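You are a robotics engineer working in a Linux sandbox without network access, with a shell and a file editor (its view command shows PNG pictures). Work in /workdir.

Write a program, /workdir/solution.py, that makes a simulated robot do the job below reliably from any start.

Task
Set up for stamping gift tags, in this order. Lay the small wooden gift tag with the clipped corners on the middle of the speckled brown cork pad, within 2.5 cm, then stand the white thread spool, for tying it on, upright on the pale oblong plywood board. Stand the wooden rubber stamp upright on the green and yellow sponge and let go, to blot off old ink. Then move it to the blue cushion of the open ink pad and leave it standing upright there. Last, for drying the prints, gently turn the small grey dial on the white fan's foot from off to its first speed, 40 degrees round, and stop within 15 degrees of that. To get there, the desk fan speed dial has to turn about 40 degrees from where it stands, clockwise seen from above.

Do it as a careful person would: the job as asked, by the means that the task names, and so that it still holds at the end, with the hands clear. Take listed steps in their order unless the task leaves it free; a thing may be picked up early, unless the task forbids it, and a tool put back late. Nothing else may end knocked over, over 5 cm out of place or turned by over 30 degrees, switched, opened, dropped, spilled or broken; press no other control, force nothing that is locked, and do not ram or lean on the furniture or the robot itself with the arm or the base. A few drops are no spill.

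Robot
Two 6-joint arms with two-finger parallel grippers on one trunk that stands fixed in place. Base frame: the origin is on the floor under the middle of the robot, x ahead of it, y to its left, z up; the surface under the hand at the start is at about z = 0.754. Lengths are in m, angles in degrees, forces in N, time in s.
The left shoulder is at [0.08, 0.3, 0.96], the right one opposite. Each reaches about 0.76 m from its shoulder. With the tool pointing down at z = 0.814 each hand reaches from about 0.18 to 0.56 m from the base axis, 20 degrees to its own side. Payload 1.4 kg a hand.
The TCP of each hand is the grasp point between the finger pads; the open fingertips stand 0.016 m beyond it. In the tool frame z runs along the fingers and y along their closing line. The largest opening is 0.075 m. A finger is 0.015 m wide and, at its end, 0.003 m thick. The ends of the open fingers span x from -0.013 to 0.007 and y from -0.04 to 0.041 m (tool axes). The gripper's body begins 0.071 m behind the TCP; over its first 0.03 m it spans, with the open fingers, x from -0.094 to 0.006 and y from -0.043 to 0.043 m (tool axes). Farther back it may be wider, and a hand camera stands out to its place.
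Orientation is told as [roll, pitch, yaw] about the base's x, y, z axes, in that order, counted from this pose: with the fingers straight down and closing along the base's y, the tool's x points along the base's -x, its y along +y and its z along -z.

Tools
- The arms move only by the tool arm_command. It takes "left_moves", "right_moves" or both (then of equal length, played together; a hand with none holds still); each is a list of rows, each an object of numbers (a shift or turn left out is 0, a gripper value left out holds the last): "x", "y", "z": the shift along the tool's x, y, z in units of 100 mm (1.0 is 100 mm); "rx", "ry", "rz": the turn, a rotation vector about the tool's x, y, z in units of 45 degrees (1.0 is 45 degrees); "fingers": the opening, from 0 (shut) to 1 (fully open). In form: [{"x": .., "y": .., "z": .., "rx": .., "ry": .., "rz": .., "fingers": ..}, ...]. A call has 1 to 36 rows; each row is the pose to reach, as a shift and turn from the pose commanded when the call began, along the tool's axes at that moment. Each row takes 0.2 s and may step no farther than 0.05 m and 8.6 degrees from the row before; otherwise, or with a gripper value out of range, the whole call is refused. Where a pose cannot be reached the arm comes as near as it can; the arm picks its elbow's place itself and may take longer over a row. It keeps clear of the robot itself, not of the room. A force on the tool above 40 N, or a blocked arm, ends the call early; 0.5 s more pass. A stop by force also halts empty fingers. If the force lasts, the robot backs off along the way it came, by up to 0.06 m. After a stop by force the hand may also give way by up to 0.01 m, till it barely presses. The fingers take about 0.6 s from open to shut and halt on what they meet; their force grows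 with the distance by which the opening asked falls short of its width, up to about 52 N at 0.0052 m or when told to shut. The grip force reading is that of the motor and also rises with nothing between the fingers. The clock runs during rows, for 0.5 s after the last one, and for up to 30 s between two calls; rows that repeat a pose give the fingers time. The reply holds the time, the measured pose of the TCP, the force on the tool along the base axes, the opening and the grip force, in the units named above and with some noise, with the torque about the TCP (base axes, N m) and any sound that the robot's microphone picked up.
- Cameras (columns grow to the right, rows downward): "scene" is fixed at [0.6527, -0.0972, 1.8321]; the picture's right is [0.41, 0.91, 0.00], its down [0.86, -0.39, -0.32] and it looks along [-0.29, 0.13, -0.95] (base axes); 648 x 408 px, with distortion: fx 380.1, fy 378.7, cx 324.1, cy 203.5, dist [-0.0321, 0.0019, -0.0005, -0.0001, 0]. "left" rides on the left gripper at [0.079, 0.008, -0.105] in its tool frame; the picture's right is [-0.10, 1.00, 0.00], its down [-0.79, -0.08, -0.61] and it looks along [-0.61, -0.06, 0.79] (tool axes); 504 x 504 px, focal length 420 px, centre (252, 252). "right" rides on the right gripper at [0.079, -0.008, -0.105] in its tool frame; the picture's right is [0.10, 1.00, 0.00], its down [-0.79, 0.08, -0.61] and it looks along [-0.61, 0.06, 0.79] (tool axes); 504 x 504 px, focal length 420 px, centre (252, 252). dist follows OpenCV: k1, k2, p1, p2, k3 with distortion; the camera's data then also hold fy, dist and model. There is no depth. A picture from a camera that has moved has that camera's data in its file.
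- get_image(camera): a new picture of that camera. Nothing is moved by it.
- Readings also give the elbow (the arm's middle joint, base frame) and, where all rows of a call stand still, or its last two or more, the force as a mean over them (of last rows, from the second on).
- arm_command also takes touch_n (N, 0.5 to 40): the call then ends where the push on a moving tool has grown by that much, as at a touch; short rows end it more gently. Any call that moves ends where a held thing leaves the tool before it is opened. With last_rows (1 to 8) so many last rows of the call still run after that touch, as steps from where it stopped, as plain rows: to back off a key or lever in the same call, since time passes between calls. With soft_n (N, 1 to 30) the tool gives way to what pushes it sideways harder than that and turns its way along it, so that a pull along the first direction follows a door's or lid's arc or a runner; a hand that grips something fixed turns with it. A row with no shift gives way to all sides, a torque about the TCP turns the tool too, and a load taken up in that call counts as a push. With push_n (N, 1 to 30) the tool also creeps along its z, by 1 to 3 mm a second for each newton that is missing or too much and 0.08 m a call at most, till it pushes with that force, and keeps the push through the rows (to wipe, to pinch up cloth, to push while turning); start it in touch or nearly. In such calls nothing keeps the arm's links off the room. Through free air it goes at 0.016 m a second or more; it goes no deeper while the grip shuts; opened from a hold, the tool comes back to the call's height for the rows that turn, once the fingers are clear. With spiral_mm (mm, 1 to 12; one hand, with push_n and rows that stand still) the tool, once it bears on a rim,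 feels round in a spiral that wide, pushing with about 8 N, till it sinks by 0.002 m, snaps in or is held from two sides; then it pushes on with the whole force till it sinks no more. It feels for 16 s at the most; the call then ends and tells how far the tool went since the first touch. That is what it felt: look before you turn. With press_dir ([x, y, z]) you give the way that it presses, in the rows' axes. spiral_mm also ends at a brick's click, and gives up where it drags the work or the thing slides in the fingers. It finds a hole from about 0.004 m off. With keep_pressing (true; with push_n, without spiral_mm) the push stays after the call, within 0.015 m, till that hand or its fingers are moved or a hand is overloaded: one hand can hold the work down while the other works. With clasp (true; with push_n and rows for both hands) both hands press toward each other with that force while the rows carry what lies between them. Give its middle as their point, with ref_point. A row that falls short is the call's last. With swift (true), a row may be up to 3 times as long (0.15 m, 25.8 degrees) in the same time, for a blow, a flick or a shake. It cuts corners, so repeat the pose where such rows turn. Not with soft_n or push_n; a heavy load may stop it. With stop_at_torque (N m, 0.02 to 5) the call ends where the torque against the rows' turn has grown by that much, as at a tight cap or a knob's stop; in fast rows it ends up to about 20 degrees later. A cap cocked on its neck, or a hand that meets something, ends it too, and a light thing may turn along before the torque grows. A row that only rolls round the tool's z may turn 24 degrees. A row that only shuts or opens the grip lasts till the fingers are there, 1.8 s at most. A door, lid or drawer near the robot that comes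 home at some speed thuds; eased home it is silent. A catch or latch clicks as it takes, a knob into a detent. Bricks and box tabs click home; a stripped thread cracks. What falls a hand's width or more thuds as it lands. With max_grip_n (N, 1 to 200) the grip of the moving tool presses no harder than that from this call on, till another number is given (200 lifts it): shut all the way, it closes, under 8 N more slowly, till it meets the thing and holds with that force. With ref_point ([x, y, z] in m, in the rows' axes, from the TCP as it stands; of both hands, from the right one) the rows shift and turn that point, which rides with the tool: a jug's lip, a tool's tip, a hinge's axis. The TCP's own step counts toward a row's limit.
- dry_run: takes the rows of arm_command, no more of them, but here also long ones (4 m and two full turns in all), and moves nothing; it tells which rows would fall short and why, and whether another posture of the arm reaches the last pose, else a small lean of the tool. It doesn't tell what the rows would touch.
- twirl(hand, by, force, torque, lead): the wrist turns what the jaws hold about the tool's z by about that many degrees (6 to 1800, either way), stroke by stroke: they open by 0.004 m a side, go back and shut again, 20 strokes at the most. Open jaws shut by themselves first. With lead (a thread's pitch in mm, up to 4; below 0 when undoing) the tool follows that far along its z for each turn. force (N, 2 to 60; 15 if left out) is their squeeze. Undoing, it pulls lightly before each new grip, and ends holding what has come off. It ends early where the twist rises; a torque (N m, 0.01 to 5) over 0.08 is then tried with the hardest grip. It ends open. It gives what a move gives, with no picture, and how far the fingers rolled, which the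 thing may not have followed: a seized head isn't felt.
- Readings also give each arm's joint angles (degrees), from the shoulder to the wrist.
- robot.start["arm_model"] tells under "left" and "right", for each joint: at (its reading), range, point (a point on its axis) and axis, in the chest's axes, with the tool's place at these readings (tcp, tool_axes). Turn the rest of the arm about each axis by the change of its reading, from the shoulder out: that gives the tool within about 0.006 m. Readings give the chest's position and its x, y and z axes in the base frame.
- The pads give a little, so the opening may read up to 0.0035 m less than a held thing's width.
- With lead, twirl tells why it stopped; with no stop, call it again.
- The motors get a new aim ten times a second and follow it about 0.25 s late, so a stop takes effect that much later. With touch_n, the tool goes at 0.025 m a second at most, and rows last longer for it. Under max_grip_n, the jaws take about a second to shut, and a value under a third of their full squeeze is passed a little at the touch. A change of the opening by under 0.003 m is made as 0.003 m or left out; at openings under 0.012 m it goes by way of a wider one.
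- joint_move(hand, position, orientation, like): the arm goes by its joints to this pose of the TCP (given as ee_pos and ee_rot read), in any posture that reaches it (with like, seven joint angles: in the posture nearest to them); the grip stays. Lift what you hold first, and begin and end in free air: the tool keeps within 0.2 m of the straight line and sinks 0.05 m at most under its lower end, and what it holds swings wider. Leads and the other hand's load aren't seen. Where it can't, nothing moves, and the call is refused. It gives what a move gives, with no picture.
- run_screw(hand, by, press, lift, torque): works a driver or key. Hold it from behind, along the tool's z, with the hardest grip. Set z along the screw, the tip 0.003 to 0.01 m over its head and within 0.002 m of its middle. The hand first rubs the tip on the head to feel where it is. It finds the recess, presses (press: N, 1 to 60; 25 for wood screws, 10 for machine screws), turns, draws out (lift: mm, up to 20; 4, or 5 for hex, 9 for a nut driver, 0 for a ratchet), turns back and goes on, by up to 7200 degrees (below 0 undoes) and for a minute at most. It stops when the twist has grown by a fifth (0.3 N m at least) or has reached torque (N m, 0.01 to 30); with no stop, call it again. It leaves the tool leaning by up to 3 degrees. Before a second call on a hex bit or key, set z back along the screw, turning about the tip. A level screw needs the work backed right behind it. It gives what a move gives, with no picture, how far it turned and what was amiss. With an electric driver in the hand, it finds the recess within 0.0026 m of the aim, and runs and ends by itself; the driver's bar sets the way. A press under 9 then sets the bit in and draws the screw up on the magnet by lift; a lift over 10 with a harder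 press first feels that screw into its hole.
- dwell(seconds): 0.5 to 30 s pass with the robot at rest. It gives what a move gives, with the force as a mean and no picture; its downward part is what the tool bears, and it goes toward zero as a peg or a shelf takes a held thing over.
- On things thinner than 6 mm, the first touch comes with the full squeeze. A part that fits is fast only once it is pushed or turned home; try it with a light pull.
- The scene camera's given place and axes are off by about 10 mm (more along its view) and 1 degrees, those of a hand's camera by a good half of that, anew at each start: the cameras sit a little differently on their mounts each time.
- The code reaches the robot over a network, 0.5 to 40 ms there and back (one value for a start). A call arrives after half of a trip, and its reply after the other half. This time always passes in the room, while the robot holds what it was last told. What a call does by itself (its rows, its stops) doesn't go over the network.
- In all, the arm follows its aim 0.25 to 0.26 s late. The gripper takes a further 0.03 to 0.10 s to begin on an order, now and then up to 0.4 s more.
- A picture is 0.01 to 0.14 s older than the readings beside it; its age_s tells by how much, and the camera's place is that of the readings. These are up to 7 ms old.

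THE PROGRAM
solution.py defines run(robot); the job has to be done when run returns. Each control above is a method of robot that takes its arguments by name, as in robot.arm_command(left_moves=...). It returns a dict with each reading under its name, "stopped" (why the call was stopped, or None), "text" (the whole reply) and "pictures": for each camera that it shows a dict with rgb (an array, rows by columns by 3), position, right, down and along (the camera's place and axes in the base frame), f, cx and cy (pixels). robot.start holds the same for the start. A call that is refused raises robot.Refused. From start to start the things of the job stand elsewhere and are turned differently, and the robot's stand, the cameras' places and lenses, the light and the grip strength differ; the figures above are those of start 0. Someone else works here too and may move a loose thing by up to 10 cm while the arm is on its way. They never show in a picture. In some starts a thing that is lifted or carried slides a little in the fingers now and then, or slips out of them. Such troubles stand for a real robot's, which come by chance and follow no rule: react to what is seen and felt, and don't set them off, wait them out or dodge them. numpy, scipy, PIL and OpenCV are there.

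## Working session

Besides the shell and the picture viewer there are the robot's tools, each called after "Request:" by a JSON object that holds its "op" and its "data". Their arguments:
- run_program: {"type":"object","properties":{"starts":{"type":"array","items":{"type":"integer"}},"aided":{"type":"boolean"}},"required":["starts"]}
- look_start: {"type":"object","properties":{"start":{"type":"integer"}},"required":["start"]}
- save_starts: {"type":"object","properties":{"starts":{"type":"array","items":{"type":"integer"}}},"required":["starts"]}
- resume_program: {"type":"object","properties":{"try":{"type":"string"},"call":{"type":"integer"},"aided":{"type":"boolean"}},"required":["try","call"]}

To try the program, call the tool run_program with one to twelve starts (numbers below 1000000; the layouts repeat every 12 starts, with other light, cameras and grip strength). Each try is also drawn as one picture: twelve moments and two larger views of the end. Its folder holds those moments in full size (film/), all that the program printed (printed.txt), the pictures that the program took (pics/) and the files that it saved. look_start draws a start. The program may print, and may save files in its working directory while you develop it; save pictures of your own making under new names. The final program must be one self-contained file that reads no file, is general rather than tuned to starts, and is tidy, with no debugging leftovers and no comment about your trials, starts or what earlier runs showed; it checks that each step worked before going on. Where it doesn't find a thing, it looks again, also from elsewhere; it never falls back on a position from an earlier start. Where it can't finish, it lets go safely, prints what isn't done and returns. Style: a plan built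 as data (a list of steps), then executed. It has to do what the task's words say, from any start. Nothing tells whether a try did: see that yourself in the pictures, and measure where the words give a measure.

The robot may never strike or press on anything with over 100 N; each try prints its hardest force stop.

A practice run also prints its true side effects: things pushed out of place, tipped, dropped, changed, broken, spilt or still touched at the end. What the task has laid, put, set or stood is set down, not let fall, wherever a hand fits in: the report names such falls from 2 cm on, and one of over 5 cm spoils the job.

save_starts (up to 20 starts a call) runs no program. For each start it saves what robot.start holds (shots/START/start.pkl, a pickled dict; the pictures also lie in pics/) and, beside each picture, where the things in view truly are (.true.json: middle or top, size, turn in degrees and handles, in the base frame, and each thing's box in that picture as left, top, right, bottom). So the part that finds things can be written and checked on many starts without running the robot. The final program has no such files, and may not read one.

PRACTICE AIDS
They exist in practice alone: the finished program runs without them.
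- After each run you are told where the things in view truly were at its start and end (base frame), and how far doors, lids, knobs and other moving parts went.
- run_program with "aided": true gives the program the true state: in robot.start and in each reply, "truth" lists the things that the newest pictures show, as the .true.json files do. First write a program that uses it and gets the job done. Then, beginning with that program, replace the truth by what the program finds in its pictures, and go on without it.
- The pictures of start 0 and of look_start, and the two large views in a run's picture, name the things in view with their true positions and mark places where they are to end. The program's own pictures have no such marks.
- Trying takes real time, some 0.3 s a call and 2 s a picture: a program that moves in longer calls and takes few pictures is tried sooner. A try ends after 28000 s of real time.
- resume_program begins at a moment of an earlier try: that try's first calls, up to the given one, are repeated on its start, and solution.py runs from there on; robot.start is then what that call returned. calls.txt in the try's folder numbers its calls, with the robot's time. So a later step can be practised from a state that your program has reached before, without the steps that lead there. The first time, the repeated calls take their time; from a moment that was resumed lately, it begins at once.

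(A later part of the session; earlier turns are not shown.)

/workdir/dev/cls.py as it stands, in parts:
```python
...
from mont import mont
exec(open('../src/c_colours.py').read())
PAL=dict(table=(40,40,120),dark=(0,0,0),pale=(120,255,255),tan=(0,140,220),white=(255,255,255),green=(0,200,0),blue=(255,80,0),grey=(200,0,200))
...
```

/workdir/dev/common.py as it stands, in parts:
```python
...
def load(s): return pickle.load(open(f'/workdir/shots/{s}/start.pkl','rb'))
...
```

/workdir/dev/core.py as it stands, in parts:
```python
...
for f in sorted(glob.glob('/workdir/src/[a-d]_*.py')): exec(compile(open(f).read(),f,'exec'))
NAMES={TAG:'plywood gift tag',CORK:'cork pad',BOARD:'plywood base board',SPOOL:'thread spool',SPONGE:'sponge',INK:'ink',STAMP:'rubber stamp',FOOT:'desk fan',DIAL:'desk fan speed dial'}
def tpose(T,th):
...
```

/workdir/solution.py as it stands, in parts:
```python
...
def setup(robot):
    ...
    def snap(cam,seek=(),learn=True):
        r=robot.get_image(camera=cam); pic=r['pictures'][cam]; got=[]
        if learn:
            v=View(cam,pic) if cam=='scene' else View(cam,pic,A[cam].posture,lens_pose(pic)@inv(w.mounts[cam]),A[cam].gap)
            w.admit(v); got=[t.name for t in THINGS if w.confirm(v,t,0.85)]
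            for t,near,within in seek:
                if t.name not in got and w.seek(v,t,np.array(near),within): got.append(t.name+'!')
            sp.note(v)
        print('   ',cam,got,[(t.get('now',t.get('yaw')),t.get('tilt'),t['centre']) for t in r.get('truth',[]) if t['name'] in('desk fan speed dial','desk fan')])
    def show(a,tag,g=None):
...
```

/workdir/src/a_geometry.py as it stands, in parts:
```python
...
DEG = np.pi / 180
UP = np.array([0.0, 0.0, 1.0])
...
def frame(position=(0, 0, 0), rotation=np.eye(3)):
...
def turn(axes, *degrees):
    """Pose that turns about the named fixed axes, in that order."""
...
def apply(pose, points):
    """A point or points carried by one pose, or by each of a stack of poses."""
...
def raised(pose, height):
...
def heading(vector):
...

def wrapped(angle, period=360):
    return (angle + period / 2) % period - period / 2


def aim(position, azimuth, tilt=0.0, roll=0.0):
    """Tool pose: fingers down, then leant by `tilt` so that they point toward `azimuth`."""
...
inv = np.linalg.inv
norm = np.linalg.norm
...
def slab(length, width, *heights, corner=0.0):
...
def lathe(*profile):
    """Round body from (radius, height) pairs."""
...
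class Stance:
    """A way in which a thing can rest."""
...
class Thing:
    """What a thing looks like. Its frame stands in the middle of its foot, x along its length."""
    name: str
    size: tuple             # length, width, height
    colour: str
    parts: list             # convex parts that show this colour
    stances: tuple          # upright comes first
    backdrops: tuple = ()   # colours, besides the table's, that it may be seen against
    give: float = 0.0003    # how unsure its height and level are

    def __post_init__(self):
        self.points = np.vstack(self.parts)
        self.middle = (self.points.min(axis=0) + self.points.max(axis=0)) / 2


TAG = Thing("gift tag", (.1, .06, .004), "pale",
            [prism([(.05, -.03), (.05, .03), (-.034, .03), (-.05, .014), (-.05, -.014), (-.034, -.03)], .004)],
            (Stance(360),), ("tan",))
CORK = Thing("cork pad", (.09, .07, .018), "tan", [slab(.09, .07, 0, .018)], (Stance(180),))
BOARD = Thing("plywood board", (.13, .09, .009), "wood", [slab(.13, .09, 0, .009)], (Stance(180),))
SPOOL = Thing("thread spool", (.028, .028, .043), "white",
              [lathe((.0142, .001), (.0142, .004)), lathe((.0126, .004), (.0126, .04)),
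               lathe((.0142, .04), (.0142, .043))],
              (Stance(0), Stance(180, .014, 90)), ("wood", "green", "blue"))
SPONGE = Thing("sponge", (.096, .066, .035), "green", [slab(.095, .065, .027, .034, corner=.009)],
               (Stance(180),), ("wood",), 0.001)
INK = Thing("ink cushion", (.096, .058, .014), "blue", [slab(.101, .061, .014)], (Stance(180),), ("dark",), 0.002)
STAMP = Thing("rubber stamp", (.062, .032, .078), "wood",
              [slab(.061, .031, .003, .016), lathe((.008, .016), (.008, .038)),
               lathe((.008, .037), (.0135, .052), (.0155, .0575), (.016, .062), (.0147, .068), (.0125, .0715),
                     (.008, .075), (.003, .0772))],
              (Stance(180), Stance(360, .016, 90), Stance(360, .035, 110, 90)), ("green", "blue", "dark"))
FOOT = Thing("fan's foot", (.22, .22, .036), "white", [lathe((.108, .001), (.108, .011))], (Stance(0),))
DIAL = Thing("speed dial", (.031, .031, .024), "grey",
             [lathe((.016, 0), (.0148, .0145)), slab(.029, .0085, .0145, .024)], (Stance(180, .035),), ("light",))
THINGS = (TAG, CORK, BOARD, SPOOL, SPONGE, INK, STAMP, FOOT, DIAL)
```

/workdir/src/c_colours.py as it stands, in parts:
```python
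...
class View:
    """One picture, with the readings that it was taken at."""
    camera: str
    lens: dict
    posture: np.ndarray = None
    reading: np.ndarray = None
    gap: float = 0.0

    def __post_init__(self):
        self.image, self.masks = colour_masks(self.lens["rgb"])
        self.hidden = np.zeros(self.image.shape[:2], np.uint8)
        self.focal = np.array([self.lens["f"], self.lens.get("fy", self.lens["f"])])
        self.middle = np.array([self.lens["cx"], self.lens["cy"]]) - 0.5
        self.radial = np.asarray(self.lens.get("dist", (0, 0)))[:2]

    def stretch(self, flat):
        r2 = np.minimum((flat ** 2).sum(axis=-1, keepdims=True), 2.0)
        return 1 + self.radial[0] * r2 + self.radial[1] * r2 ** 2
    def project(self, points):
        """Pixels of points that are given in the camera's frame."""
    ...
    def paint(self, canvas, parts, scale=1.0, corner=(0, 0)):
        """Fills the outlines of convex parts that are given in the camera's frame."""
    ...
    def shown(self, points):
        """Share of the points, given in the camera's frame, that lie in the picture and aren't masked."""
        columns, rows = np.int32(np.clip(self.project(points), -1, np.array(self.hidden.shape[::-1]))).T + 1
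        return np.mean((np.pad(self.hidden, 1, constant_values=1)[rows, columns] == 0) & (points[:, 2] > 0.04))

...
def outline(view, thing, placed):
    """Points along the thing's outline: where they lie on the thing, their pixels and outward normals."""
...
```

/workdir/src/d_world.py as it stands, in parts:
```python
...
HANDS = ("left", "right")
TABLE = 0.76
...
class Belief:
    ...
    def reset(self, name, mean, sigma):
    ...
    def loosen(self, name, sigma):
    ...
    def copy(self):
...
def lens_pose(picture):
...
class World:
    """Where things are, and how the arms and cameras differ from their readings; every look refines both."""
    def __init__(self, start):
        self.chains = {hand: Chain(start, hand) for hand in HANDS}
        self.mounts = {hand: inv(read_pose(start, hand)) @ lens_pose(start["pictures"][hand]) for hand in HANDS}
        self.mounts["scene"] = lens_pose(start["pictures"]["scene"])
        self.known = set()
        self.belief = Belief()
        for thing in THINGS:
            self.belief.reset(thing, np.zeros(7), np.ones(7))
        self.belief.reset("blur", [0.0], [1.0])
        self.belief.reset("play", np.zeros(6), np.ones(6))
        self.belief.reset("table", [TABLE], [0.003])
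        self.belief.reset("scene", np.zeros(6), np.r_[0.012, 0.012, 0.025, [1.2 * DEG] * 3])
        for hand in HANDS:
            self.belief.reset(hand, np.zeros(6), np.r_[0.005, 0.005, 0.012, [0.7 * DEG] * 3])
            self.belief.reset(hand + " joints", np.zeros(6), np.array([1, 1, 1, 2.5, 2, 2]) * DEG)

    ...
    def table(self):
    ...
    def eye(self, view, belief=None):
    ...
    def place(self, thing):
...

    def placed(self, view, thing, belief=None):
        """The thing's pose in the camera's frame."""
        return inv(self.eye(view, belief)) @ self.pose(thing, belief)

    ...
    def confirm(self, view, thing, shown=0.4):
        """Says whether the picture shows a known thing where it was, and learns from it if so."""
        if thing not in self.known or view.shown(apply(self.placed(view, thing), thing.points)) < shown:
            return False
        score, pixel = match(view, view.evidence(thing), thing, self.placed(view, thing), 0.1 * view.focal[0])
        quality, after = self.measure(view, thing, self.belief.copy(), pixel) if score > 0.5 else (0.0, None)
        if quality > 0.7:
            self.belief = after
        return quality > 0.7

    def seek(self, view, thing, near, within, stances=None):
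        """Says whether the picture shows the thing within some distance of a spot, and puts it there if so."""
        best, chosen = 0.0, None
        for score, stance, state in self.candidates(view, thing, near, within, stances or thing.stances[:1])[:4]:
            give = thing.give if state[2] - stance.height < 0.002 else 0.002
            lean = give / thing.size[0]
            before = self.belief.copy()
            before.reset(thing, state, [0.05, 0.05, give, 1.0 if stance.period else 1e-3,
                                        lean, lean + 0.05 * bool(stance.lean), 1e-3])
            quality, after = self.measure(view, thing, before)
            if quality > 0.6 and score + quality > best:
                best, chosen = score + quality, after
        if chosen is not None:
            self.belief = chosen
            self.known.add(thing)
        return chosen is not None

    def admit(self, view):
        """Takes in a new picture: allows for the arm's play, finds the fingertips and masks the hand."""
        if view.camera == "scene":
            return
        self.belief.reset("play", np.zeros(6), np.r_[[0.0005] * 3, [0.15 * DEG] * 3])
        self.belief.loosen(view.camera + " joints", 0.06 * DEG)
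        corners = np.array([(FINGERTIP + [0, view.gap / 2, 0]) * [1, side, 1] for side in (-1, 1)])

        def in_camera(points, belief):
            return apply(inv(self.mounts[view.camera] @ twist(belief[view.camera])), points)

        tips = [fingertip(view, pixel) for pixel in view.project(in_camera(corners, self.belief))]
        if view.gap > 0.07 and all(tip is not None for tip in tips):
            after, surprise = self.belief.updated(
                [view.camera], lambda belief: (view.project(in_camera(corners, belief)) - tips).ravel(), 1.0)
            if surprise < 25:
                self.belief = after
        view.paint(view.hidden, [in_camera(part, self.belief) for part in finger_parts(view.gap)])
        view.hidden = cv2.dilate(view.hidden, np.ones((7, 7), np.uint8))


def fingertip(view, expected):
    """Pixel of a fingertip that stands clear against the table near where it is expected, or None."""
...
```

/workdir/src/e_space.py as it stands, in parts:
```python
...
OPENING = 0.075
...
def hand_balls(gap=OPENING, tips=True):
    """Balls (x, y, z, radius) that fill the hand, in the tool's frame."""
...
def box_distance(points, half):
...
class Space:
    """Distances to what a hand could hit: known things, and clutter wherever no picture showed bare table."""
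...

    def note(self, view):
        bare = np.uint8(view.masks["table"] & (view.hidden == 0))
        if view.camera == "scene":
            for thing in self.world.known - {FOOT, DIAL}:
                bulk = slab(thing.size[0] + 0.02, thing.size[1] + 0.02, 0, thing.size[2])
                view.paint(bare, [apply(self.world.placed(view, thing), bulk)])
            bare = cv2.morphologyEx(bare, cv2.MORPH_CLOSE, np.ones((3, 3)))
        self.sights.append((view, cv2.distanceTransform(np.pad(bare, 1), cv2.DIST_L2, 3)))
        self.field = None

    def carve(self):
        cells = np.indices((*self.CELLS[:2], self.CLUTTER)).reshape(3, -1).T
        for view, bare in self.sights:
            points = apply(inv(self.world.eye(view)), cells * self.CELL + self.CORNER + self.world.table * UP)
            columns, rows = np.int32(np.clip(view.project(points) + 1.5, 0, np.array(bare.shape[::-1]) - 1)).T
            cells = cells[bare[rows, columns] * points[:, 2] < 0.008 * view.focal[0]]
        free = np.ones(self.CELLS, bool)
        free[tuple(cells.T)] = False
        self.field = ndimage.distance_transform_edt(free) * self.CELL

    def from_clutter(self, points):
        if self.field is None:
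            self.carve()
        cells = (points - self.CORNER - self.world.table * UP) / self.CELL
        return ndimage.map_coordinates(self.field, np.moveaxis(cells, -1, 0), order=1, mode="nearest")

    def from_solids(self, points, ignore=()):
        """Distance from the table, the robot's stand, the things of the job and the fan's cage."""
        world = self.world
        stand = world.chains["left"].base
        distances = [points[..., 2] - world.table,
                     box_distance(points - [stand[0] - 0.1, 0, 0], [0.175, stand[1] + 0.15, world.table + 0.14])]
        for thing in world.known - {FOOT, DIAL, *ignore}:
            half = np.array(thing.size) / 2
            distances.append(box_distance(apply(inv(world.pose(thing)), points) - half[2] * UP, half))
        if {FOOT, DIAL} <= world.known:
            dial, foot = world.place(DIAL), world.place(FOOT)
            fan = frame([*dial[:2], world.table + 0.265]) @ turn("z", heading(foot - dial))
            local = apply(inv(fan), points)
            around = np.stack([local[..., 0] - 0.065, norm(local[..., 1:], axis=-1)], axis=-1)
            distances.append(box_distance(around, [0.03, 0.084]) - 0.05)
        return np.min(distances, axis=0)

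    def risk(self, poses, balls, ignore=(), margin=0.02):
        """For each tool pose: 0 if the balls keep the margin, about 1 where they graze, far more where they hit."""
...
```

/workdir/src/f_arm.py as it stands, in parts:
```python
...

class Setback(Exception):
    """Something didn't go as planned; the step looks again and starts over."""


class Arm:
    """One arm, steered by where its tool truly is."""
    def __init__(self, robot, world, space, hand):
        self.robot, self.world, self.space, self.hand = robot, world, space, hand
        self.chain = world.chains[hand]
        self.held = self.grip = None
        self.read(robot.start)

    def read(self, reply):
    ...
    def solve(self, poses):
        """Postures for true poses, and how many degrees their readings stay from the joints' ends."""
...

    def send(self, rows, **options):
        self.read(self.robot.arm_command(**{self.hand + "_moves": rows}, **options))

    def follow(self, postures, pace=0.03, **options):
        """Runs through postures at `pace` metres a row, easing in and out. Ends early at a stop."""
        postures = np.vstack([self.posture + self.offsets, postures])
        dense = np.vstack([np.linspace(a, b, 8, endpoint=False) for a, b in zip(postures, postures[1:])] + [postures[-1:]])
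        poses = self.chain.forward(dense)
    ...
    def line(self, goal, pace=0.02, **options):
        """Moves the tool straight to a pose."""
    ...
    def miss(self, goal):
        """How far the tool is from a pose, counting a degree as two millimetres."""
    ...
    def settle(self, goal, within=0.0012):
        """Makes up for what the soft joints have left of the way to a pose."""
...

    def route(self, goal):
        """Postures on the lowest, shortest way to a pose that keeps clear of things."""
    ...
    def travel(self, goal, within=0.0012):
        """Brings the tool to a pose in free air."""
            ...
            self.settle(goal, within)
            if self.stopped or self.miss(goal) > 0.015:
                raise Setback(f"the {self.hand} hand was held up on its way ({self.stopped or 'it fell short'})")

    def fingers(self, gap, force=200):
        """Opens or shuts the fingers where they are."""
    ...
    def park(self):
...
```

View /workdir/v/a.png

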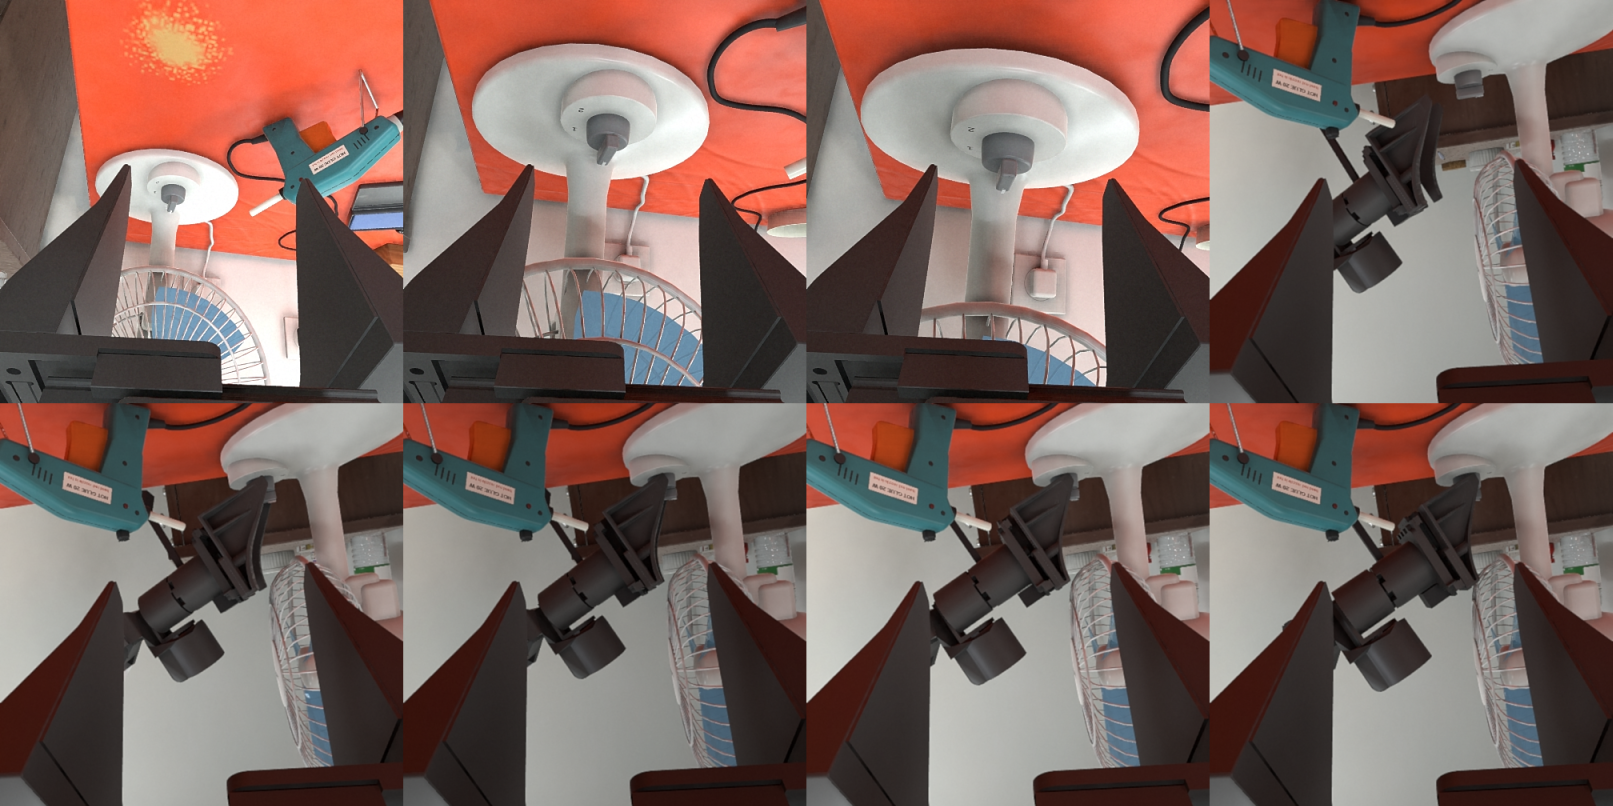

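```bash
cd /workdir; python3 - <<'E'
p='src/a_geometry.py'; s=open(p).read()
s=s.replace('''    give: float = 0.0003    # how unsure its height and level are
''','''    give: float = 0.0003    # how unsure its height and level are
    hold: tuple = None      # height at which the fingers take it, its width there, and their force
''')
s=s.replace('''(Stance(360),), ("tan",))''','''(Stance(360),), ("tan",), hold=(0.0, .06, 25))''')
s=s.replace('''("wood", "green", "blue"))''','''("wood", "green", "blue"), hold=(.026, .028, 20))''')
s=s.replace('''("green", "blue", "dark"))''','''("green", "blue", "dark"),
              hold=(.061, .032, 30))''')
s=s.replace('''(Stance(180, .035),), ("light",))''','''(Stance(180, .035),), ("light",),
             hold=(.013, .031, 30))''')
s=s.replace('''def wrapped(''','''def angle_between(poses, pose):
    """Degrees by which each of the poses is turned from another."""
    return np.arccos(np.clip(((poses[..., :3, :3] * pose[:3, :3]).sum(axis=(-1, -2)) - 1) / 2, -1, 1)) / DEG


def wrapped(''')
open(p,'w').write(s)

p='src/d_world.py'; s=open(p).read()
s=s.replace('''        if quality > 0.7:
            self.belief = after
''','''        if quality > 0.7:
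            self.belief = after
            view.seen.add(thing)
''')
s=s.replace('''            self.known.add(thing)
        return chosen is not None
''','''            self.known.add(thing)
            view.seen.add(thing)
        return chosen is not None

    def vacant(self, view, thing):
        """Whether the picture shows that a known thing is no longer where it was."""
        inside = view.paint(np.zeros_like(view.hidden), [apply(self.placed(view, thing), part) for part in thing.parts])
        evidence = view.evidence(thing)[inside > 0]
        return evidence.sum() < -0.2 * len(evidence)
''')
s=s.replace('''    def admit(self, view):
        """Takes in a new picture: allows for the arm's play, finds the fingertips and masks the hand."""''','''    def admit(self, view, load=()):
        """Takes in a new picture: allows for the arm's play, finds the fingertips, masks them and their load."""''')
s=s.replace('''        view.hidden = cv2.dilate(view.hidden, np.ones((7, 7), np.uint8))
''','''        view.hidden = cv2.dilate(view.hidden, np.ones((7, 7), np.uint8))
        covered = view.paint(np.zeros_like(view.hidden), [in_camera(part, self.belief) for part in load])
        view.hidden |= cv2.dilate(covered, np.ones((31, 31), np.uint8))
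''')
open(p,'w').write(s)

p='src/c_colours.py'; s=open(p).read()
s=s.replace('''    gap: float = 0.0

''','''    gap: float = 0.0
    seen: set = field(default_factory=set)

''')
s=s.replace('''        return np.mean((np.pad(self.hidden, 1, constant_values=1)[rows, columns] == 0) & (points[:, 2] > 0.04))''','''        clear = np.pad(self.hidden, 1, constant_values=1)[rows, columns].T == 0
        return np.mean(clear & (points[..., 2] > 0.04), axis=-1)''')
open(p,'w').write(s)

p='src/e_space.py'; s=open(p).read()
a=s.index('    def note(self'); b=s.index('    def from_clutter')
s=s[:a]+'''    def note(self, view):
        """Keeps a picture's word on where nothing stands: bare table, and the known things that it shows."""
        bare = np.uint8(view.masks["table"])
        for thing in view.seen - {DIAL}:
            placed = self.world.placed(view, thing)
            if view.camera == "scene":
                view.paint(bare, [apply(placed, slab(thing.size[0] + 0.02, thing.size[1] + 0.02, 0, thing.size[2]))])
            elif thing.size[2] < 0.04:
                bare |= cv2.dilate(view.paint(np.zeros_like(bare), [apply(placed, thing.points)]), np.ones((7, 7)))
        bare = cv2.morphologyEx(bare, cv2.MORPH_CLOSE, np.ones((3, 3))) & (view.hidden == 0)
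        self.sights = [*self.sights[-60:], (view, cv2.distanceTransform(np.pad(bare, 1), cv2.DIST_L2, 3))]
        self.field = None

    def carve(self):
        cells = np.indices((*self.CELLS[:2], self.CLUTTER)).reshape(3, -1).T
        for view, bare in self.sights:
            points = apply(inv(self.world.eye(view)), cells * self.CELL + self.CORNER + self.world.table * UP)
            columns, rows = np.int32(np.clip(view.project(points) + 1.5, 0, np.array(bare.shape[::-1]) - 1)).T
            cells = cells[bare[rows, columns] * points[:, 2] < 0.008 * view.focal[0]]
        free = np.ones(self.CELLS, bool)
        free[tuple(cells.T)] = False
        self.field = ndimage.distance_transform_edt(free) * self.CELL

'''+s[b:]
s=s.replace('''            distances.append(box_distance(around, [0.03, 0.084]) - 0.05)
''','''            distances.append(box_distance(around, [0.03, 0.084]) - 0.05)
            around = np.stack([norm((points - foot)[..., :2], axis=-1), points[..., 2] - world.table], axis=-1)
            distances.append(box_distance(around, [FOOT.size[0] / 2, 0.02]))
''').replace("and the fan's cage.","and the fan's cage and foot.")
open(p,'w').write(s)

p='src/f_arm.py'; s=open(p).read()
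s=s.replace('''        self.held = self.grip = None
''','''        self.held = self.grip = None
        self.shunned = []
''')
a=s.index('    def send(self'); b=s.index('    def follow(')
s=s[:a]+'''    def effort(self, poses, ignore=(), hover=HOVER):
        """How awkward it is to work at each of the poses, coming from above; infinite where it can't be done."""
        flat, balls = poses.reshape(-1, 4, 4), hand_balls()
        lowest = (flat[:, 2, :3] @ balls[:, :3].T + flat[:, 2, 3:] - balls[:, 3]).min(axis=1)
        near = norm(flat[:, :2, 3] - self.chain.base[:2], axis=1) < 0.78
        level = (np.abs(flat[:, 2, 1]) < 0.09) & (flat[:, 2, 2] < -0.2)
        fit = np.nonzero(near & level & (lowest > self.world.table - 0.002))[0]
        costs = np.full(len(flat), np.inf)
        if len(fit):
            _, first, copies = np.unique(flat[fit].round(4).reshape(-1, 16), axis=0, return_index=True, return_inverse=True)
            work = flat[fit[first]]
            above = raised(work, hover)
            above[:, :2, 3] += 0.015 * (work[:, :2, 3] - self.chain.base[:2])
            room = np.minimum(self.solve(work)[1], self.solve(above)[1])
            balls = hand_balls(tips=False)
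            cost = (self.space.risk(work, balls, ignore) + 0.5 * self.space.risk(above, balls, ignore)
                    + np.maximum(0, 1 - room / 15) ** 2 + 0.5 * (1 + work[:, 2, 2]))
            for pose in self.shunned:
                cost += 0.5 * (norm((work - pose)[:, :3, 3], axis=1) < 0.08) * (angle_between(work, pose) < 18)
            costs[fit] = np.where((room > 2) & (cost < 8), cost, np.inf)[copies.ravel()]
        return costs.reshape(poses.shape[:-2])

    def send(self, rows, **options):
        self.read(self.robot.arm_command(**{self.hand + "_moves": rows}, **options))
        if self.held and abs(self.gap - self.held.hold[1]) > 0.012:
            self.held, lost = None, self.held
            raise Setback(f"the {lost.name} left the fingers")

'''+s[b:]
s=s.replace('''class Setback(Exception):''','''HOVER = 0.035


class Setback(Exception):''')
s=s.replace('''    def route(self''','''    def touch_down(self, goal):
        """Lowers the tool till it bears lightly on what it should meet at about this pose."""
        self.settle(raised(goal, 0.012), 0.002)
        free, stalled = self.force[2], 0
        for _ in range(12):
            height = self.pose[2, 3] - goal[2, 3]
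            if height < -0.012:
                break
            self.line(raised(goal, height - 0.004))
            sunk = height - self.pose[2, 3] + goal[2, 3]
            stalled = stalled + 1 if sunk < 0.0015 else 0
            log("touch", round(height * 1000, 1), round(sunk * 1000, 1), self.force)
            if stalled >= (2 if height < 0.005 else 4) or (stalled and self.force[2] > free + 8):
                return
        raise Setback(f"the {self.hand} hand felt nothing where it was to set down")

    def route(self''')
s=s.replace('''            if self.stopped or self.miss(goal) > 0.015:
''','''            if self.stopped or self.miss(goal) > 0.015:
                self.shunned.append(goal)
''')
open(p,'w').write(s)
E
cat > src/g_eyes.py <<'E'


# ---------------------------------------------------------------- looking

LOOSE = (CORK, BOARD, SPONGE, INK, TAG, SPOOL, STAMP)      # what others can rest on comes first
WORKPLACE = np.array([0.45, 0.05]), 0.48                    # middle and radius
SWEEP = [("right", 20, 12), ("left", -20, 12), ("right", 55, 5), ("left", 15, 5), ("left", -55, 5), ("right", -5, 5),
         ("right", 40, -25), ("left", -35, -25), ("right", 0, -25), ("left", 10, -25)]      # hand, azimuth, tilt


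class Eyes:
    """Takes the pictures, and puts the cameras where they can see."""

    def __init__(self, robot, world, space, arms):
        self.robot, self.world, self.space, self.arms = robot, world, space, arms

    def use(self, arm):
        """Makes room for one arm, or with None for the scene camera."""
        for other in self.arms.values():
            if other is not arm and not other.held:
                other.park()

    def snap(self, camera, wanted=(), near=None, within=0.14):
        """Takes a picture and seeks the wanted things in it; others that show serve as landmarks."""
        world, arm = self.world, self.arms.get(camera)
        lens = self.robot.get_image(camera=camera)["pictures"][camera]
        if arm is None:
            view = View(camera, lens)
        else:
            view = View(camera, lens, arm.posture, lens_pose(lens) @ inv(world.mounts[camera]), arm.gap)
            world.admit(view, [apply(inv(arm.grip), part) for part in arm.held.parts] if arm.held else ())
        for thing in (*LOOSE, FOOT, DIAL):
            world.confirm(view, thing, 0.35 if thing in wanted else 0.85)
        for thing in wanted:
            if thing not in view.seen and (near is not None or thing in world.known):
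                world.seek(view, thing, world.place(thing) if near is None else near, within, thing.stances)
            if thing in world.known - view.seen and world.vacant(view, thing):
                world.known.remove(thing)
        self.space.note(view)
        log("snap", view, wanted)
        return view

    def overview(self):
        self.use(None)
        held = {arm.held for arm in self.arms.values()}
        return self.snap("scene", [thing for thing in LOOSE if thing not in held], *WORKPLACE)

    def find(self, thing):
        """Unless it is known where a thing is, seeks it from above, and then with the hands all over the table."""
        if thing not in self.world.known and thing in LOOSE:
            self.overview()
        for hand, azimuth, tilt in SWEEP:
            if thing in self.world.known:
                return
            arm = self.arms[hand]
            self.use(arm)
            arm.travel(frame([*arm.chain.base[:2], TABLE + 0.22]) @ turn("z", azimuth) @ aim([0.33, 0, 0], 0, tilt), 0.01)
            self.snap(hand, [thing], *WORKPLACE)
        if thing not in self.world.known:
            raise Setback(f"the {thing.name} is nowhere to be seen")

    def viewpoint(self, arm, thing, like, avoid):
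        """A tool pose, if may be turned like another, that has a thing in plain view beyond the fingertips."""
        spot, ray = self.world.place(thing), apply(self.world.mounts[arm.hand], np.outer([0, 1], [0, -0.24, 0.97]))
        radial = heading(spot - arm.chain.base)
        turns = np.array([aim([0, 0, 0], radial + azimuth, tilt)
                          for azimuth in range(-100, 101, 10) for tilt in range(-10, 51, 10)])
        ranges = max(0.19, thing.size[0] + 0.1) + np.array([0, 0.03, 0.07, 0.12, 0.18])
        poses = np.array([frame(spot) @ turns @ frame(-ray[0] - far * (ray[1] - ray[0])) for far in ranges])
        lenses = apply(poses, ray[0])
        sight = np.array([spot + share * (lenses - spot) for share in np.arange(0.25, 1, 0.08)])
        blocked = np.minimum(self.space.from_solids(sight, [thing]), self.space.from_clutter(sight)) < 0.012
        costs = arm.effort(poses, hover=0) + 3 * ranges[:, None] + 0.1 * blocked.sum(axis=0)
        if like is not None:
            costs += 0.004 * angle_between(poses, like)
        for pose in avoid:
            costs += 0.03 * np.maximum(0, 30 - angle_between(poses, pose))
        if not np.isfinite(costs.min()):
            raise Setback(f"the {arm.hand} hand can't get a look at the {thing.name}")
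        return poses[np.unravel_index(costs.argmin(), costs.shape)]

    def inspect(self, arm, thing, like=None, looks=1):
        """Measures a thing from close by, with the hand that is to work on it."""
        self.use(arm)
        tried = []
        for _ in range(looks + 3):
            self.find(thing)
            self.use(arm)
            expected = self.world.place(thing)
            pose = self.viewpoint(arm, thing, like, tried)
            arm.travel(pose, 0.004)
            seen = thing in self.snap(arm.hand, [thing]).seen
            if seen and norm(self.world.place(thing) - expected) > 0.035:
                continue
            tried.append(pose)
            looks -= seen
            if not looks:
                return
        self.world.known.discard(thing)
        raise Setback(f"the {thing.name} doesn't show from close by")

    def glance(self, arm, thing, hover):
        """With a load in the hand, gets a look past it at a thing that lies under the pose `hover`."""
        view = self.snap(arm.hand, [thing])
        if thing in self.world.known:
            steps = np.arange(-0.18, 0.19, 0.03)
            poses = np.array([frame([x, y, z]) @ hover for x in steps for y in steps for z in (0, 0.03, 0.06)])
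            shown = view.shown(apply(inv(poses @ self.world.mounts[arm.hand]) @ self.world.pose(thing), thing.points))
            detour = norm((poses - hover)[:, :3, 3] * [1, 1, 3], axis=1) + norm((poses - arm.pose)[:, :3, 3], axis=1) / 2
            costs = arm.effort(poses, hover=0) + self.space.risk(poses, arm.balls) + 3 * detour - 2 * shown
            arm.travel(poses[costs.argmin()], 0.006)
            self.snap(arm.hand, [thing])
E
cat > src/h_job.py <<'E'


# ---------------------------------------------------------------- the job

@dataclass(frozen=True)
class Carry:
    """Set a thing down, upright, on the middle of another."""
    thing: Thing
    onto: Thing
    within: float           # how far off the middle it may end
    overhang: float         # how far its foot may stick out over the edge

    def __str__(self):
        return f"put the {self.thing.name} on the {self.onto.name}"


@dataclass(frozen=True)
class Turn:
    """Turn the dial clockwise."""
    degrees: float
    within: float

    def __str__(self):
        return f"turn the {DIAL.name} by {self.degrees} degrees"


PLAN = [Carry(TAG, CORK, within=0.015, overhang=0.04),
        Carry(SPOOL, BOARD, within=0.035, overhang=-0.005),
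        Carry(STAMP, SPONGE, within=0.022, overhang=0.012),
        Carry(STAMP, INK, within=0.02, overhang=0.0),
        Turn(degrees=40, within=5)]


def grips(thing, lying):
    """Tool poses, in a thing's frame, at which the fingers can take it."""
    if thing is TAG:
        poses = np.array([aim([0, 0, 0], azimuth, tilt) for azimuth in (0, 180) for tilt in range(-20, 31, 10)])
        tips = apply(poses, np.array([[-.008, 0, .016], [.004, 0, .016]]))
        poses[:, :3, 3] = -np.c_[tips[..., :2].mean(axis=1), tips[..., 2].min(axis=1)]
        return poses
    return np.array([aim(thing.hold[0] * UP, azimuth, tilt) for azimuth in range(0, 360, 10)
                     for tilt in range(-90, 91, 5)]) @ frame([0.004, 0, -0.007 * lying])


def overhang(thing, onto, poses):
    """How far the thing's foot sticks out over a support's edge, at poses in the support's frame."""
    corners = apply(poses, slab(*thing.size[:2], 0))
    return (np.abs(corners[..., :2]) - np.array(onto.size[:2]) / 2).max(axis=(-1, -2))


class Job:
    def __init__(self, robot):
        self.world = World(robot.start)
        self.space = Space(self.world)
        self.arms = {hand: Arm(robot, self.world, self.space, hand) for hand in HANDS}
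        self.eyes = Eyes(robot, self.world, self.space, self.arms)
        self.dial_off = None

    def survey(self):
        self.eyes.overview()
        self.eyes.find(FOOT)

    # ---- carrying

    def holds(self, step):
        """Whether, by what was last seen, the thing stands where the step wants it."""
        if not {step.thing, step.onto} <= self.world.known:
            return False
        pose = inv(self.world.pose(step.onto)) @ self.world.pose(step.thing)
        log("holds", str(step), pose[:3, 3], pose[2, 2], overhang(step.thing, step.onto, pose))
        return (norm(pose[:2, 3]) < step.within and overhang(step.thing, step.onto, pose) < step.overhang
                and abs(pose[2, 3] - step.onto.size[2]) < 0.006 and pose[2, 2] > np.cos(10 * DEG))

    def goals(self, step):
        """Poses in which the step may leave its thing, and a cost for those that sit askew."""
        support = self.world.pose(step.onto)
        turns = np.array([turn("z", yaw) for yaw in range(0, 360, 10)])
        out = overhang(step.thing, step.onto, turns)
        top = frame(support[:3, 3] + step.onto.size[2] * UP) @ turn("z", heading(support[:, 0]))
        fit = out < step.overhang - 0.007
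        return top @ turns[fit], 20 * (out[fit] - out.min()) * bool(step.thing.stances[0].period)

    def rests(self, thing, near):
        """Poses on clear spots of the table at which a thing can be put by, and their costs."""
        spots = np.array([[x, y, self.world.table] for x in np.arange(0.25, 0.56, 0.02) for y in np.arange(-0.3, 0.41, 0.02)])
        probes = spots[:, None] + lathe((0, 0.012), (0.03, 0.012), (thing.size[0] / 2 + 0.02, 0.012))[::4]
        room = np.minimum(self.space.from_solids(probes, [thing]), self.space.from_clutter(probes) / 2).min(axis=1)
        costs, poses = norm(spots - near, axis=1) + 200 * np.maximum(0, 0.01 - room), []
        for _ in range(5):
            spot, cost = spots[costs.argmin()], costs.min()
            poses += [(frame(spot) @ turn("z", yaw) @ frame(stance.height * UP) @ turn("x", stance.lean), cost)
                      for stance in thing.stances[:2] for yaw in range(0, 360, 20)]
            costs[norm(spots - spot, axis=1) < 0.09] = np.inf
        return np.array([pose for pose, _ in poses]), np.array([cost for _, cost in poses])

    def ways(self, thing, starts, goals, costs):
        """For each pose in `starts`, the best way to take the thing to one of the goals: (cost, arm, grip, goal)."""
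        best = [(np.inf, None, None, None)] * len(starts)
        holds = grips(thing, lying=np.any(starts[:, 2, 2] < 0.8))
        for arm in self.arms.values():
            here = arm.effort(starts[:, None] @ holds, [thing])
            usable = np.isfinite(here).any(axis=0)
            if usable.any():
                there = arm.effort(goals[:, None] @ holds[usable], [thing]) + costs[:, None]
                totals = here[:, usable] + there.min(axis=0)
                for index, choice in enumerate(totals.argmin(axis=1)):
                    if totals[index, choice] < best[index][0]:
                        best[index] = totals[index, choice], arm, holds[usable][choice], goals[there[:, choice].argmin()]
        return best

    def choose(self, step):
        """The arm, grip and goal for a step, and whether that goal is just a halt to take the thing anew."""
        thing, start = step.thing, self.world.pose(step.thing)[None]
        goals, costs = self.goals(step)
        for later in PLAN[PLAN.index(step) + 1:]:
            if isinstance(later, Carry) and later.thing is thing and later.onto in self.world.known:
                costs = costs + np.minimum([way[0] for way in self.ways(thing, goals, *self.goals(later))], 10)
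        direct = self.ways(thing, start, goals, costs)[0]
        log("choose", direct)
        if np.isfinite(direct[0]):
            return *direct[1:], False
        rests, rest_costs = self.rests(thing, start[0, :3, 3])
        halted = self.ways(thing, start, rests, rest_costs + [way[0] for way in self.ways(thing, rests, goals, costs)])[0]
        log("halted", halted)
        if not np.isfinite(halted[0]):
            raise Setback(f"no hand can take the {thing.name} to the {step.onto.name}")
        return *halted[1:], True

    def close_in(self, arm, thing, work):
        """Hovers over the pose `work()` till a last look leaves it where it is, and gives that pose."""
        for _ in range(4):
            pose = work()
            arm.travel(raised(pose, HOVER), 0.003)
            self.eyes.snap(arm.hand, [thing])
            if thing not in self.world.known and arm.held:
                self.eyes.snap("scene", [thing], *WORKPLACE)
            if thing not in self.world.known:
                break
            if norm((work() - pose)[:3, 3]) < 0.012 and angle_between(work(), pose) < 12:
                return work()
        raise Setback(f"the {thing.name} has been moved")

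    def take(self, arm, thing, grip):
        first = self.world.pose(thing) @ grip

        def work():
            spins = np.array([turn("z", spin) for spin in range(0, 360, 180 if thing is TAG else 2)])
            poses = self.world.pose(thing) @ spins @ grip
            pose = poses[angle_between(poses, first).argmin()]
            if not np.isfinite(arm.effort(pose, [thing])):
                raise Setback(f"the {thing.name} now calls for another grip")
            return pose

        pose = self.close_in(arm, thing, work)
        if thing is TAG:
            arm.touch_down(pose)
        else:
            arm.settle(pose, 0.002)
        log("take", arm, pose)
        if arm.miss(pose) < 0.008:
            arm.fingers(0, thing.hold[2])
        if not -0.007 < arm.gap - thing.hold[1] < 0.003:
            arm.shunned.append(pose)
            raise Setback(f"the fingers didn't close on the {thing.name}")
        grip = inv(self.world.pose(thing)) @ arm.pose
        arm.held, arm.grip = thing, grip @ frame([0, apply(inv(grip), thing.hold[0] * UP)[1], 0])
        self.world.known.remove(thing)
        arm.line(raised(arm.pose, HOVER), 0.012)

    def put(self, arm, goal):
        """Sets the held thing down at a pose, lets go and rises."""
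        thing = arm.held
        arm.touch_down(goal @ arm.grip)
        log("put", arm, goal @ arm.grip)
        self.world.expect(thing, goal)
        arm.held = None
        arm.fingers(OPENING)
        arm.line(raised(arm.pose, HOVER + 0.01), 0.012)

    def best_goal(self, arm, goals, costs):
        costs = costs + arm.effort(goals @ arm.grip)
        if not np.isfinite(costs.min()):
            raise Setback(f"the {arm.held.name} can't be set down as it is held")
        return goals[costs.argmin()]

    def carry(self, step):
        thing, onto, world = step.thing, step.onto, self.world
        self.eyes.find(onto)
        self.eyes.find(thing)
        arm, grip, goal, halt = self.choose(step)
        if not halt:
            self.eyes.inspect(arm, onto, goal @ grip)
        self.eyes.inspect(arm, thing, world.pose(thing) @ grip)
        if self.holds(step):
            return True
        arm, grip, goal, halt = self.choose(step)
        self.eyes.use(arm)
        self.take(arm, thing, grip)
        if halt:
            arm.travel(raised(goal @ arm.grip, HOVER), 0.003)
        else:
            def work():
                goals, costs = self.goals(step)
                return self.best_goal(arm, goals, costs + 0.01 * angle_between(goals, goal)) @ arm.grip

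            self.eyes.glance(arm, onto, raised(work(), HOVER))
            if onto not in world.known:
                self.eyes.snap("scene", [onto], *WORKPLACE)
            if onto not in world.known:
                raise Setback(f"the {onto.name} has been moved")
            goal = self.close_in(arm, onto, work) @ inv(arm.grip)
        self.put(arm, goal)
        self.eyes.inspect(arm, thing, arm.pose)
        return self.holds(step)

    # ---- turning the dial

    def dial_grip(self, azimuth, tilt):
        return aim(self.world.pose(DIAL)[:3, 3] + DIAL.hold[0] * UP, azimuth, tilt) @ frame([0.001, 0, -0.01])

    def stroke(self, arm, degrees):
        """The safest swing of so many degrees clockwise round the dial, as (cost, azimuths, tilt)."""
        azimuths, balls = np.arange(-90, 91, 2), hand_balls(DIAL.hold[1] + 0.01, tips=False)
        span, options = max(1, round(abs(degrees) / 2)), []
        for tilt in range(50, 69, 2):
            poses = np.array([self.dial_grip(azimuth, tilt) for azimuth in azimuths])
            risks = np.where(arm.solve(poses)[1] > 4, self.space.risk(poses, balls), np.inf)
            swings = np.lib.stride_tricks.sliding_window_view(risks, span + 1)
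            costs = swings.max(axis=1) + swings.mean(axis=1)
            middle = azimuths[costs.argmin()] + span
            options.append((costs.min(), list(np.linspace(middle + degrees / 2, middle - degrees / 2, 4)), tilt))
        return min(options)

    def turned(self):
        yaw = self.world.belief[DIAL][3] / DEG
        return wrapped(self.dial_off - yaw - 45, 180) + 45

    def turn_dial(self, step):
        world = self.world
        self.eyes.find(FOOT)
        arm = min(self.arms.values(), key=lambda arm: norm(world.place(FOOT) - arm.chain.base))
        self.eyes.inspect(arm, FOOT)
        if DIAL not in world.known:
            self.eyes.snap(arm.hand, [DIAL], world.place(FOOT), FOOT.size[0] / 2)
        if DIAL not in world.known:
            arm.shunned.append(arm.pose)
            raise Setback(f"the {DIAL.name} doesn't show")
        self.eyes.inspect(arm, DIAL, looks=2)
        if self.dial_off is None:
            self.dial_off = world.belief[DIAL][3] / DEG
        missing = step.degrees - self.turned()
        log("dial", self.turned())
        if abs(missing) < step.within:
            return True
        degrees = missing / np.ceil(abs(missing) / 23)
        cost, azimuths, tilt = self.stroke(arm, degrees)
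        log("stroke", cost, azimuths, tilt)
        if not np.isfinite(cost):
            raise Setback(f"the {DIAL.name} is out of reach")
        pose, back = self.dial_grip(azimuths[0], tilt), frame([0, 0, -0.04])
        arm.fingers(DIAL.hold[1] + 0.02)
        arm.travel(pose @ back)
        arm.line(pose, 0.01)
        arm.settle(pose)
        log("at dial", arm, pose)
        if arm.miss(pose) < 0.005:
            arm.fingers(0, DIAL.hold[2])
        log("shut", arm, pose)
        if abs(arm.gap - DIAL.hold[1]) < 0.004:
            centre, start = frame(world.pose(DIAL)[:3, 3]), arm.pose
            for azimuth in azimuths[1:]:
                arm.line(centre @ turn("z", azimuth - azimuths[0]) @ inv(centre) @ start, 0.01)
                log("swing", arm, centre @ turn("z", azimuth - azimuths[0]) @ inv(centre) @ start)
                if arm.stopped or norm((arm.pose - start)[:3, 3]) > 0.012:
                    break
            world.belief.mean[world.belief.slots[DIAL][3]] += wrapped(heading(arm.pose[:, 2]) - heading(start[:, 2])) * DEG
        world.belief.loosen(DIAL, [0.001, 0.001, 0, 10 * DEG, 0, 0, 0])
        world.belief.loosen(FOOT, [0.001, 0.001, 0, 0, 0, 0, 0])
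        arm.fingers(DIAL.hold[1] + 0.025)
        arm.line(arm.pose @ back, 0.01)
        arm.line(arm.pose @ back)
        arm.fingers(OPENING)
        return False

    # ---- running the plan

    def let_go(self):
        """Leaves both hands empty and open, clear of what they were at."""
        for arm in self.arms.values():
            if arm.held:
                goal = self.best_goal(arm, *self.rests(arm.held, arm.pose[:3, 3]))
                arm.travel(raised(goal @ arm.grip, HOVER), 0.003)
                self.put(arm, goal)
            elif arm.gap < OPENING - 0.003:
                arm.fingers(OPENING)
                arm.line(raised(arm.pose, HOVER))

    def perform(self, step):
        """Works at a step till it is seen to be done; says whether it is."""
        for _ in range(8):
            try:
                self.let_go()
                if self.carry(step) if isinstance(step, Carry) else self.turn_dial(step):
                    return True
            except Setback as setback:
                print(f"Trying again to {step}: {setback}.")
        return False


def run(robot):
    job = Job(robot)
    log("job", job)
    job.survey()
    for step in PLAN:
        print(step, job.perform(step))
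    job.let_go()
    job.eyes.overview()
E
python3 - <<'E'
p='/workdir/src/d_world.py'; s=open(p).read()
s=s.replace('''    def placed(self, view''','''    def expect(self, thing, pose):
        """Notes that a thing has been set down at about this pose."""
        axes = Rotation.from_matrix(pose[:3, :3])
        lying = pose[2, 2] < 0.8
        yaw, lean, spin = axes.as_euler("ZXZ") if lying else (heading(pose[:, 0]) * DEG, 0, 0)
        self.belief.reset(thing, [*pose[:3, 3] - self.table * UP, yaw, 0, lean, spin],
                          [0.01, 0.01, 0.001, 10 * DEG if thing.stances[lying].period else 1e-3, 0.02, 0.02, 1e-3])
        self.known.add(thing)

    def placed(self, view''').replace("thing.stances[lying]","thing.stances[int(lying)]")
open(p,'w').write(s)
E
cat > dev/logger.py <<'E'


# ---- development logging
import pickle, time, traceback
np.set_printoptions(precision=4, suppress=True, linewidth=200)
_S = {"views": [], "n": 0}
_NAMES = {TAG:'plywood gift tag',CORK:'cork pad',BOARD:'plywood base board',SPOOL:'thread spool',SPONGE:'sponge',INK:'ink',STAMP:'rubber stamp',FOOT:'desk fan',DIAL:'desk fan speed dial'}
def _pose(p):
    z=p[:3,2]; tilt=np.degrees(np.arccos(np.clip(-z[2],-1,1))); az=heading(p[:3,1])-90
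    tilt*=np.sign(z[0]*np.cos(az*DEG)+z[1]*np.sin(az*DEG)+1e-9)
    return f"({p[0,3]:.3f},{p[1,3]:.3f},{p[2,3]:.3f} az{wrapped(az):.0f} t{tilt:.0f})"
def log(kind, *a):
    if kind == "job": _S["job"] = a[0]; return
    job = _S["job"]; w = job.world; head = f"[{_S['robot'].n} {time.process_time():.0f}s]"
    if kind == "snap":
        v, wanted = a; T = {t['name']: t for t in _S['robot'].truth or []}; out = ''
        for th in THINGS:
            if th in v.seen:
                p = w.pose(th); t = T.get(_NAMES[th]); c = apply(p, np.array([0,0,th.size[2]/2]))
                out += f" {th.name.split()[-1]}{'*' if th in wanted else ''}{'(lying)' if p[2,2]<.8 else ''}"
                if t:
                    e = (c - t.get('centre', t.get('top'))) * 1000; out += f":{e[0]:.0f},{e[1]:.0f}"
                    if th is DIAL: out += f" a{-w.belief[th][3]/DEG:.0f}/{t['now']}"
            elif th in wanted: out += f" MISSED-{th.name.split()[-1]}{'' if th in w.known else '-gone'}"
        print(head, v.camera, _pose(job.arms[v.camera].pose) if v.camera != 'scene' else '', out)
        im = v.lens['rgb'][..., ::-1].copy()
        for th in w.known:
            pl = w.placed(v, th)
            if pl[2, 3] > 0.05 and v.shown(apply(pl, th.points)) > 0:
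                for q in outline(v, th, pl)[1]: cv2.circle(im, tuple(np.int32(np.clip(q + .5, -1e4, 1e4))), 1 if v.camera!='scene' else 0, (255,255,0) if th in v.seen else (255,0,255), -1)
        cv2.drawContours(im, cv2.findContours(v.hidden, cv2.RETR_LIST, cv2.CHAIN_APPROX_NONE)[0], -1, (0,255,0))
        cv2.putText(im, str(_S['robot'].n), (5, 25), 0, .8, (255,255,255), 2)
        cv2.imwrite(f"ov_{_S['robot'].n:03d}.jpg", im)
        arm = job.arms.get(v.camera)
        _S["views"].append(dict(n=_S['robot'].n, camera=v.camera, lens={k: x for k, x in v.lens.items() if k != 'rgb'}, posture=v.posture, reading=v.reading, gap=v.gap,
            wanted=[t.name for t in wanted], seen=[t.name for t in v.seen], truth=T, before=_S.get('before'), held=arm and arm.held and (arm.held.name, arm.grip)))
    elif kind in ("choose", "halted"):
        c, arm, grip, goal = a[0]
        print(head, kind, round(c, 2), *((arm.hand, 'put', _pose(goal @ grip)) if arm else ()))
    elif a and isinstance(a[0], Arm):
        arm, p = a
        print(head, kind, _pose(p), 'err', np.round((arm.pose - p)[:3, 3] * 1000, 1), f"{angle_between(arm.pose, p):.1f}deg f", arm.force, 'gap', arm.gap)
    else: print(head, kind, *a)
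class _Robot:
    def __init__(s, r): s.r, s.start, s.Refused, s.n, s.truth = r, r.start, r.Refused, 0, None
    def __getattr__(s, name):
        def call(**k):
            reply = getattr(s.r, name)(**k); s.n += 1
            if name == 'get_image':
                s.truth = reply.get('truth'); w = _S['job'].world
                _S['before'] = (w.belief.mean.copy(), w.belief.cov.astype(np.float64), [t.name for t in w.known])
                cv2.imwrite(f"raw_{s.n:03d}.png", reply['pictures'][k['camera']]['rgb'][..., ::-1])
            if reply.get('stopped'): print(f"[{s.n}] STOPPED", reply['stopped'])
            return reply
        return call
_run = run
def run(robot):
    _S["robot"] = _Robot(robot)
    try: _run(_S["robot"])
    finally:
        st = {k: v for k, v in robot.start.items() if k != 'pictures'}
        st['pictures'] = {c: {k: x for k, x in p.items() if k != 'rgb'} for c, p in robot.start['pictures'].items()}
        pickle.dump((st, _S["views"]), open("log.pkl", "wb"))
        import sys; sys.stdout.flush(); sys.stdout = sys.__stdout__
_run2 = run
def run(robot):
    import sys
    with open("trace.txt", "w") as f:
        sys.stdout = f
        try: _run2(robot)
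        except Exception: traceback.print_exc(file=f); raise
        finally: sys.stdout = sys.__stdout__
    print(*[l for l in open("trace.txt") if not l.startswith(('[', ' '))], sep='')
E
cat > mk.sh <<'E'
#!/bin/sh
cd /workdir; cat src/[a-h]_*.py dev/logger.py > solution.py; python3 -c "import solution"
E
chmod +x mk.sh; ./mk.sh
```

```text
(no output)
```

Request:
{"op": "run_program", "data": {"starts": [0], "aided": true}}

```text
start 0: the program ran to its end; ended at 346 s after 213 calls; force stops 0; side effects: none; picture: runs/010_start0/film.png
truly, at the start (base frame, m): plywood gift tag middle [0.442, 0.158, 0.762], turned -90.0 degrees; cork pad middle [0.407, 0.273, 0.769], turned -99.0 degrees; thread spool middle [0.267, 0.217, 0.781], turned -157.0 degrees; plywood base board middle [0.637, 0.373, 0.764], turned 75.0 degrees; rubber stamp middle [0.269, -0.205, 0.799], turned -136.0 degrees; sponge middle [0.279, -0.114, 0.776]; ink top [0.705, 0.174, 0.774], turned 117.0 degrees; desk fan speed dial middle [0.665, -0.18, 0.807], turned to 0.0 degrees (shut 0.0, open 120.0); ice-cream stick middle [0.519, 0.455, 0.806], turned -65.0 degrees; rough wood block middle [0.512, 0.478, 0.782], turned -77.0 degrees; hot glue gun middle [0.515, -0.054, 0.81], turned 142.0 degrees; ink pad middle [0.673, 0.158, 0.768], turned 117.0 degrees; desk fan vanes middle [0.693, -0.18, 1.025], turned to 0.0 degrees (shut 0.0, open 180.0); desk fan middle [0.735, -0.18, 0.959], turned -90.0 degrees; marker pen middle [0.745, 0.29, 0.769], turned -104.0 degrees; pin tin middle [0.775, 0.47, 0.768], turned -90.0 degrees
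truly, at the end (base frame, m): plywood gift tag middle [0.405, 0.273, 0.78], turned 82.0 degrees; cork pad middle [0.404, 0.272, 0.769], turned -99.0 degrees; thread spool middle [0.639, 0.377, 0.79], turned -23.0 degrees; plywood base board middle [0.637, 0.376, 0.764], turned 75.0 degrees; rubber stamp middle [0.708, 0.176, 0.813], turned -63.0 degrees; sponge middle [0.278, -0.114, 0.776]; ink top [0.708, 0.173, 0.774], turned 117.0 degrees; desk fan speed dial middle [0.692, -0.182, 0.807], turned to 38.2 degrees (shut 0.0, open 120.0); ice-cream stick middle [0.519, 0.455, 0.806], turned -65.0 degrees; rough wood block middle [0.512, 0.478, 0.782], turned -77.0 degrees
truly, parts that move: desk fan speed dial turns from 0 (shut) to 120 (open) degrees: 0 at the start, 0 to 38.2 on the way, 38.2 at the end; desk fan vanes turns from 0 (shut) to 180 (open) degrees: 0 at the start, 0 to 1 on the way, 0.9 at the end; glue gun switch slides from 0 (shut) to 8 (open) mm: 0 at the start, 0 to 0 on the way, 0 at the end; glue gun trigger slides from 0 (shut) to 12 (open) mm: -0 at the start, -0 to -0 on the way, -0 at the end
put the gift tag on the cork pad True
put the thread spool on the plywood board True
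put the rubber stamp on the sponge True
put the rubber stamp on the ink cushion True
turn the speed dial by 40 degrees True
```

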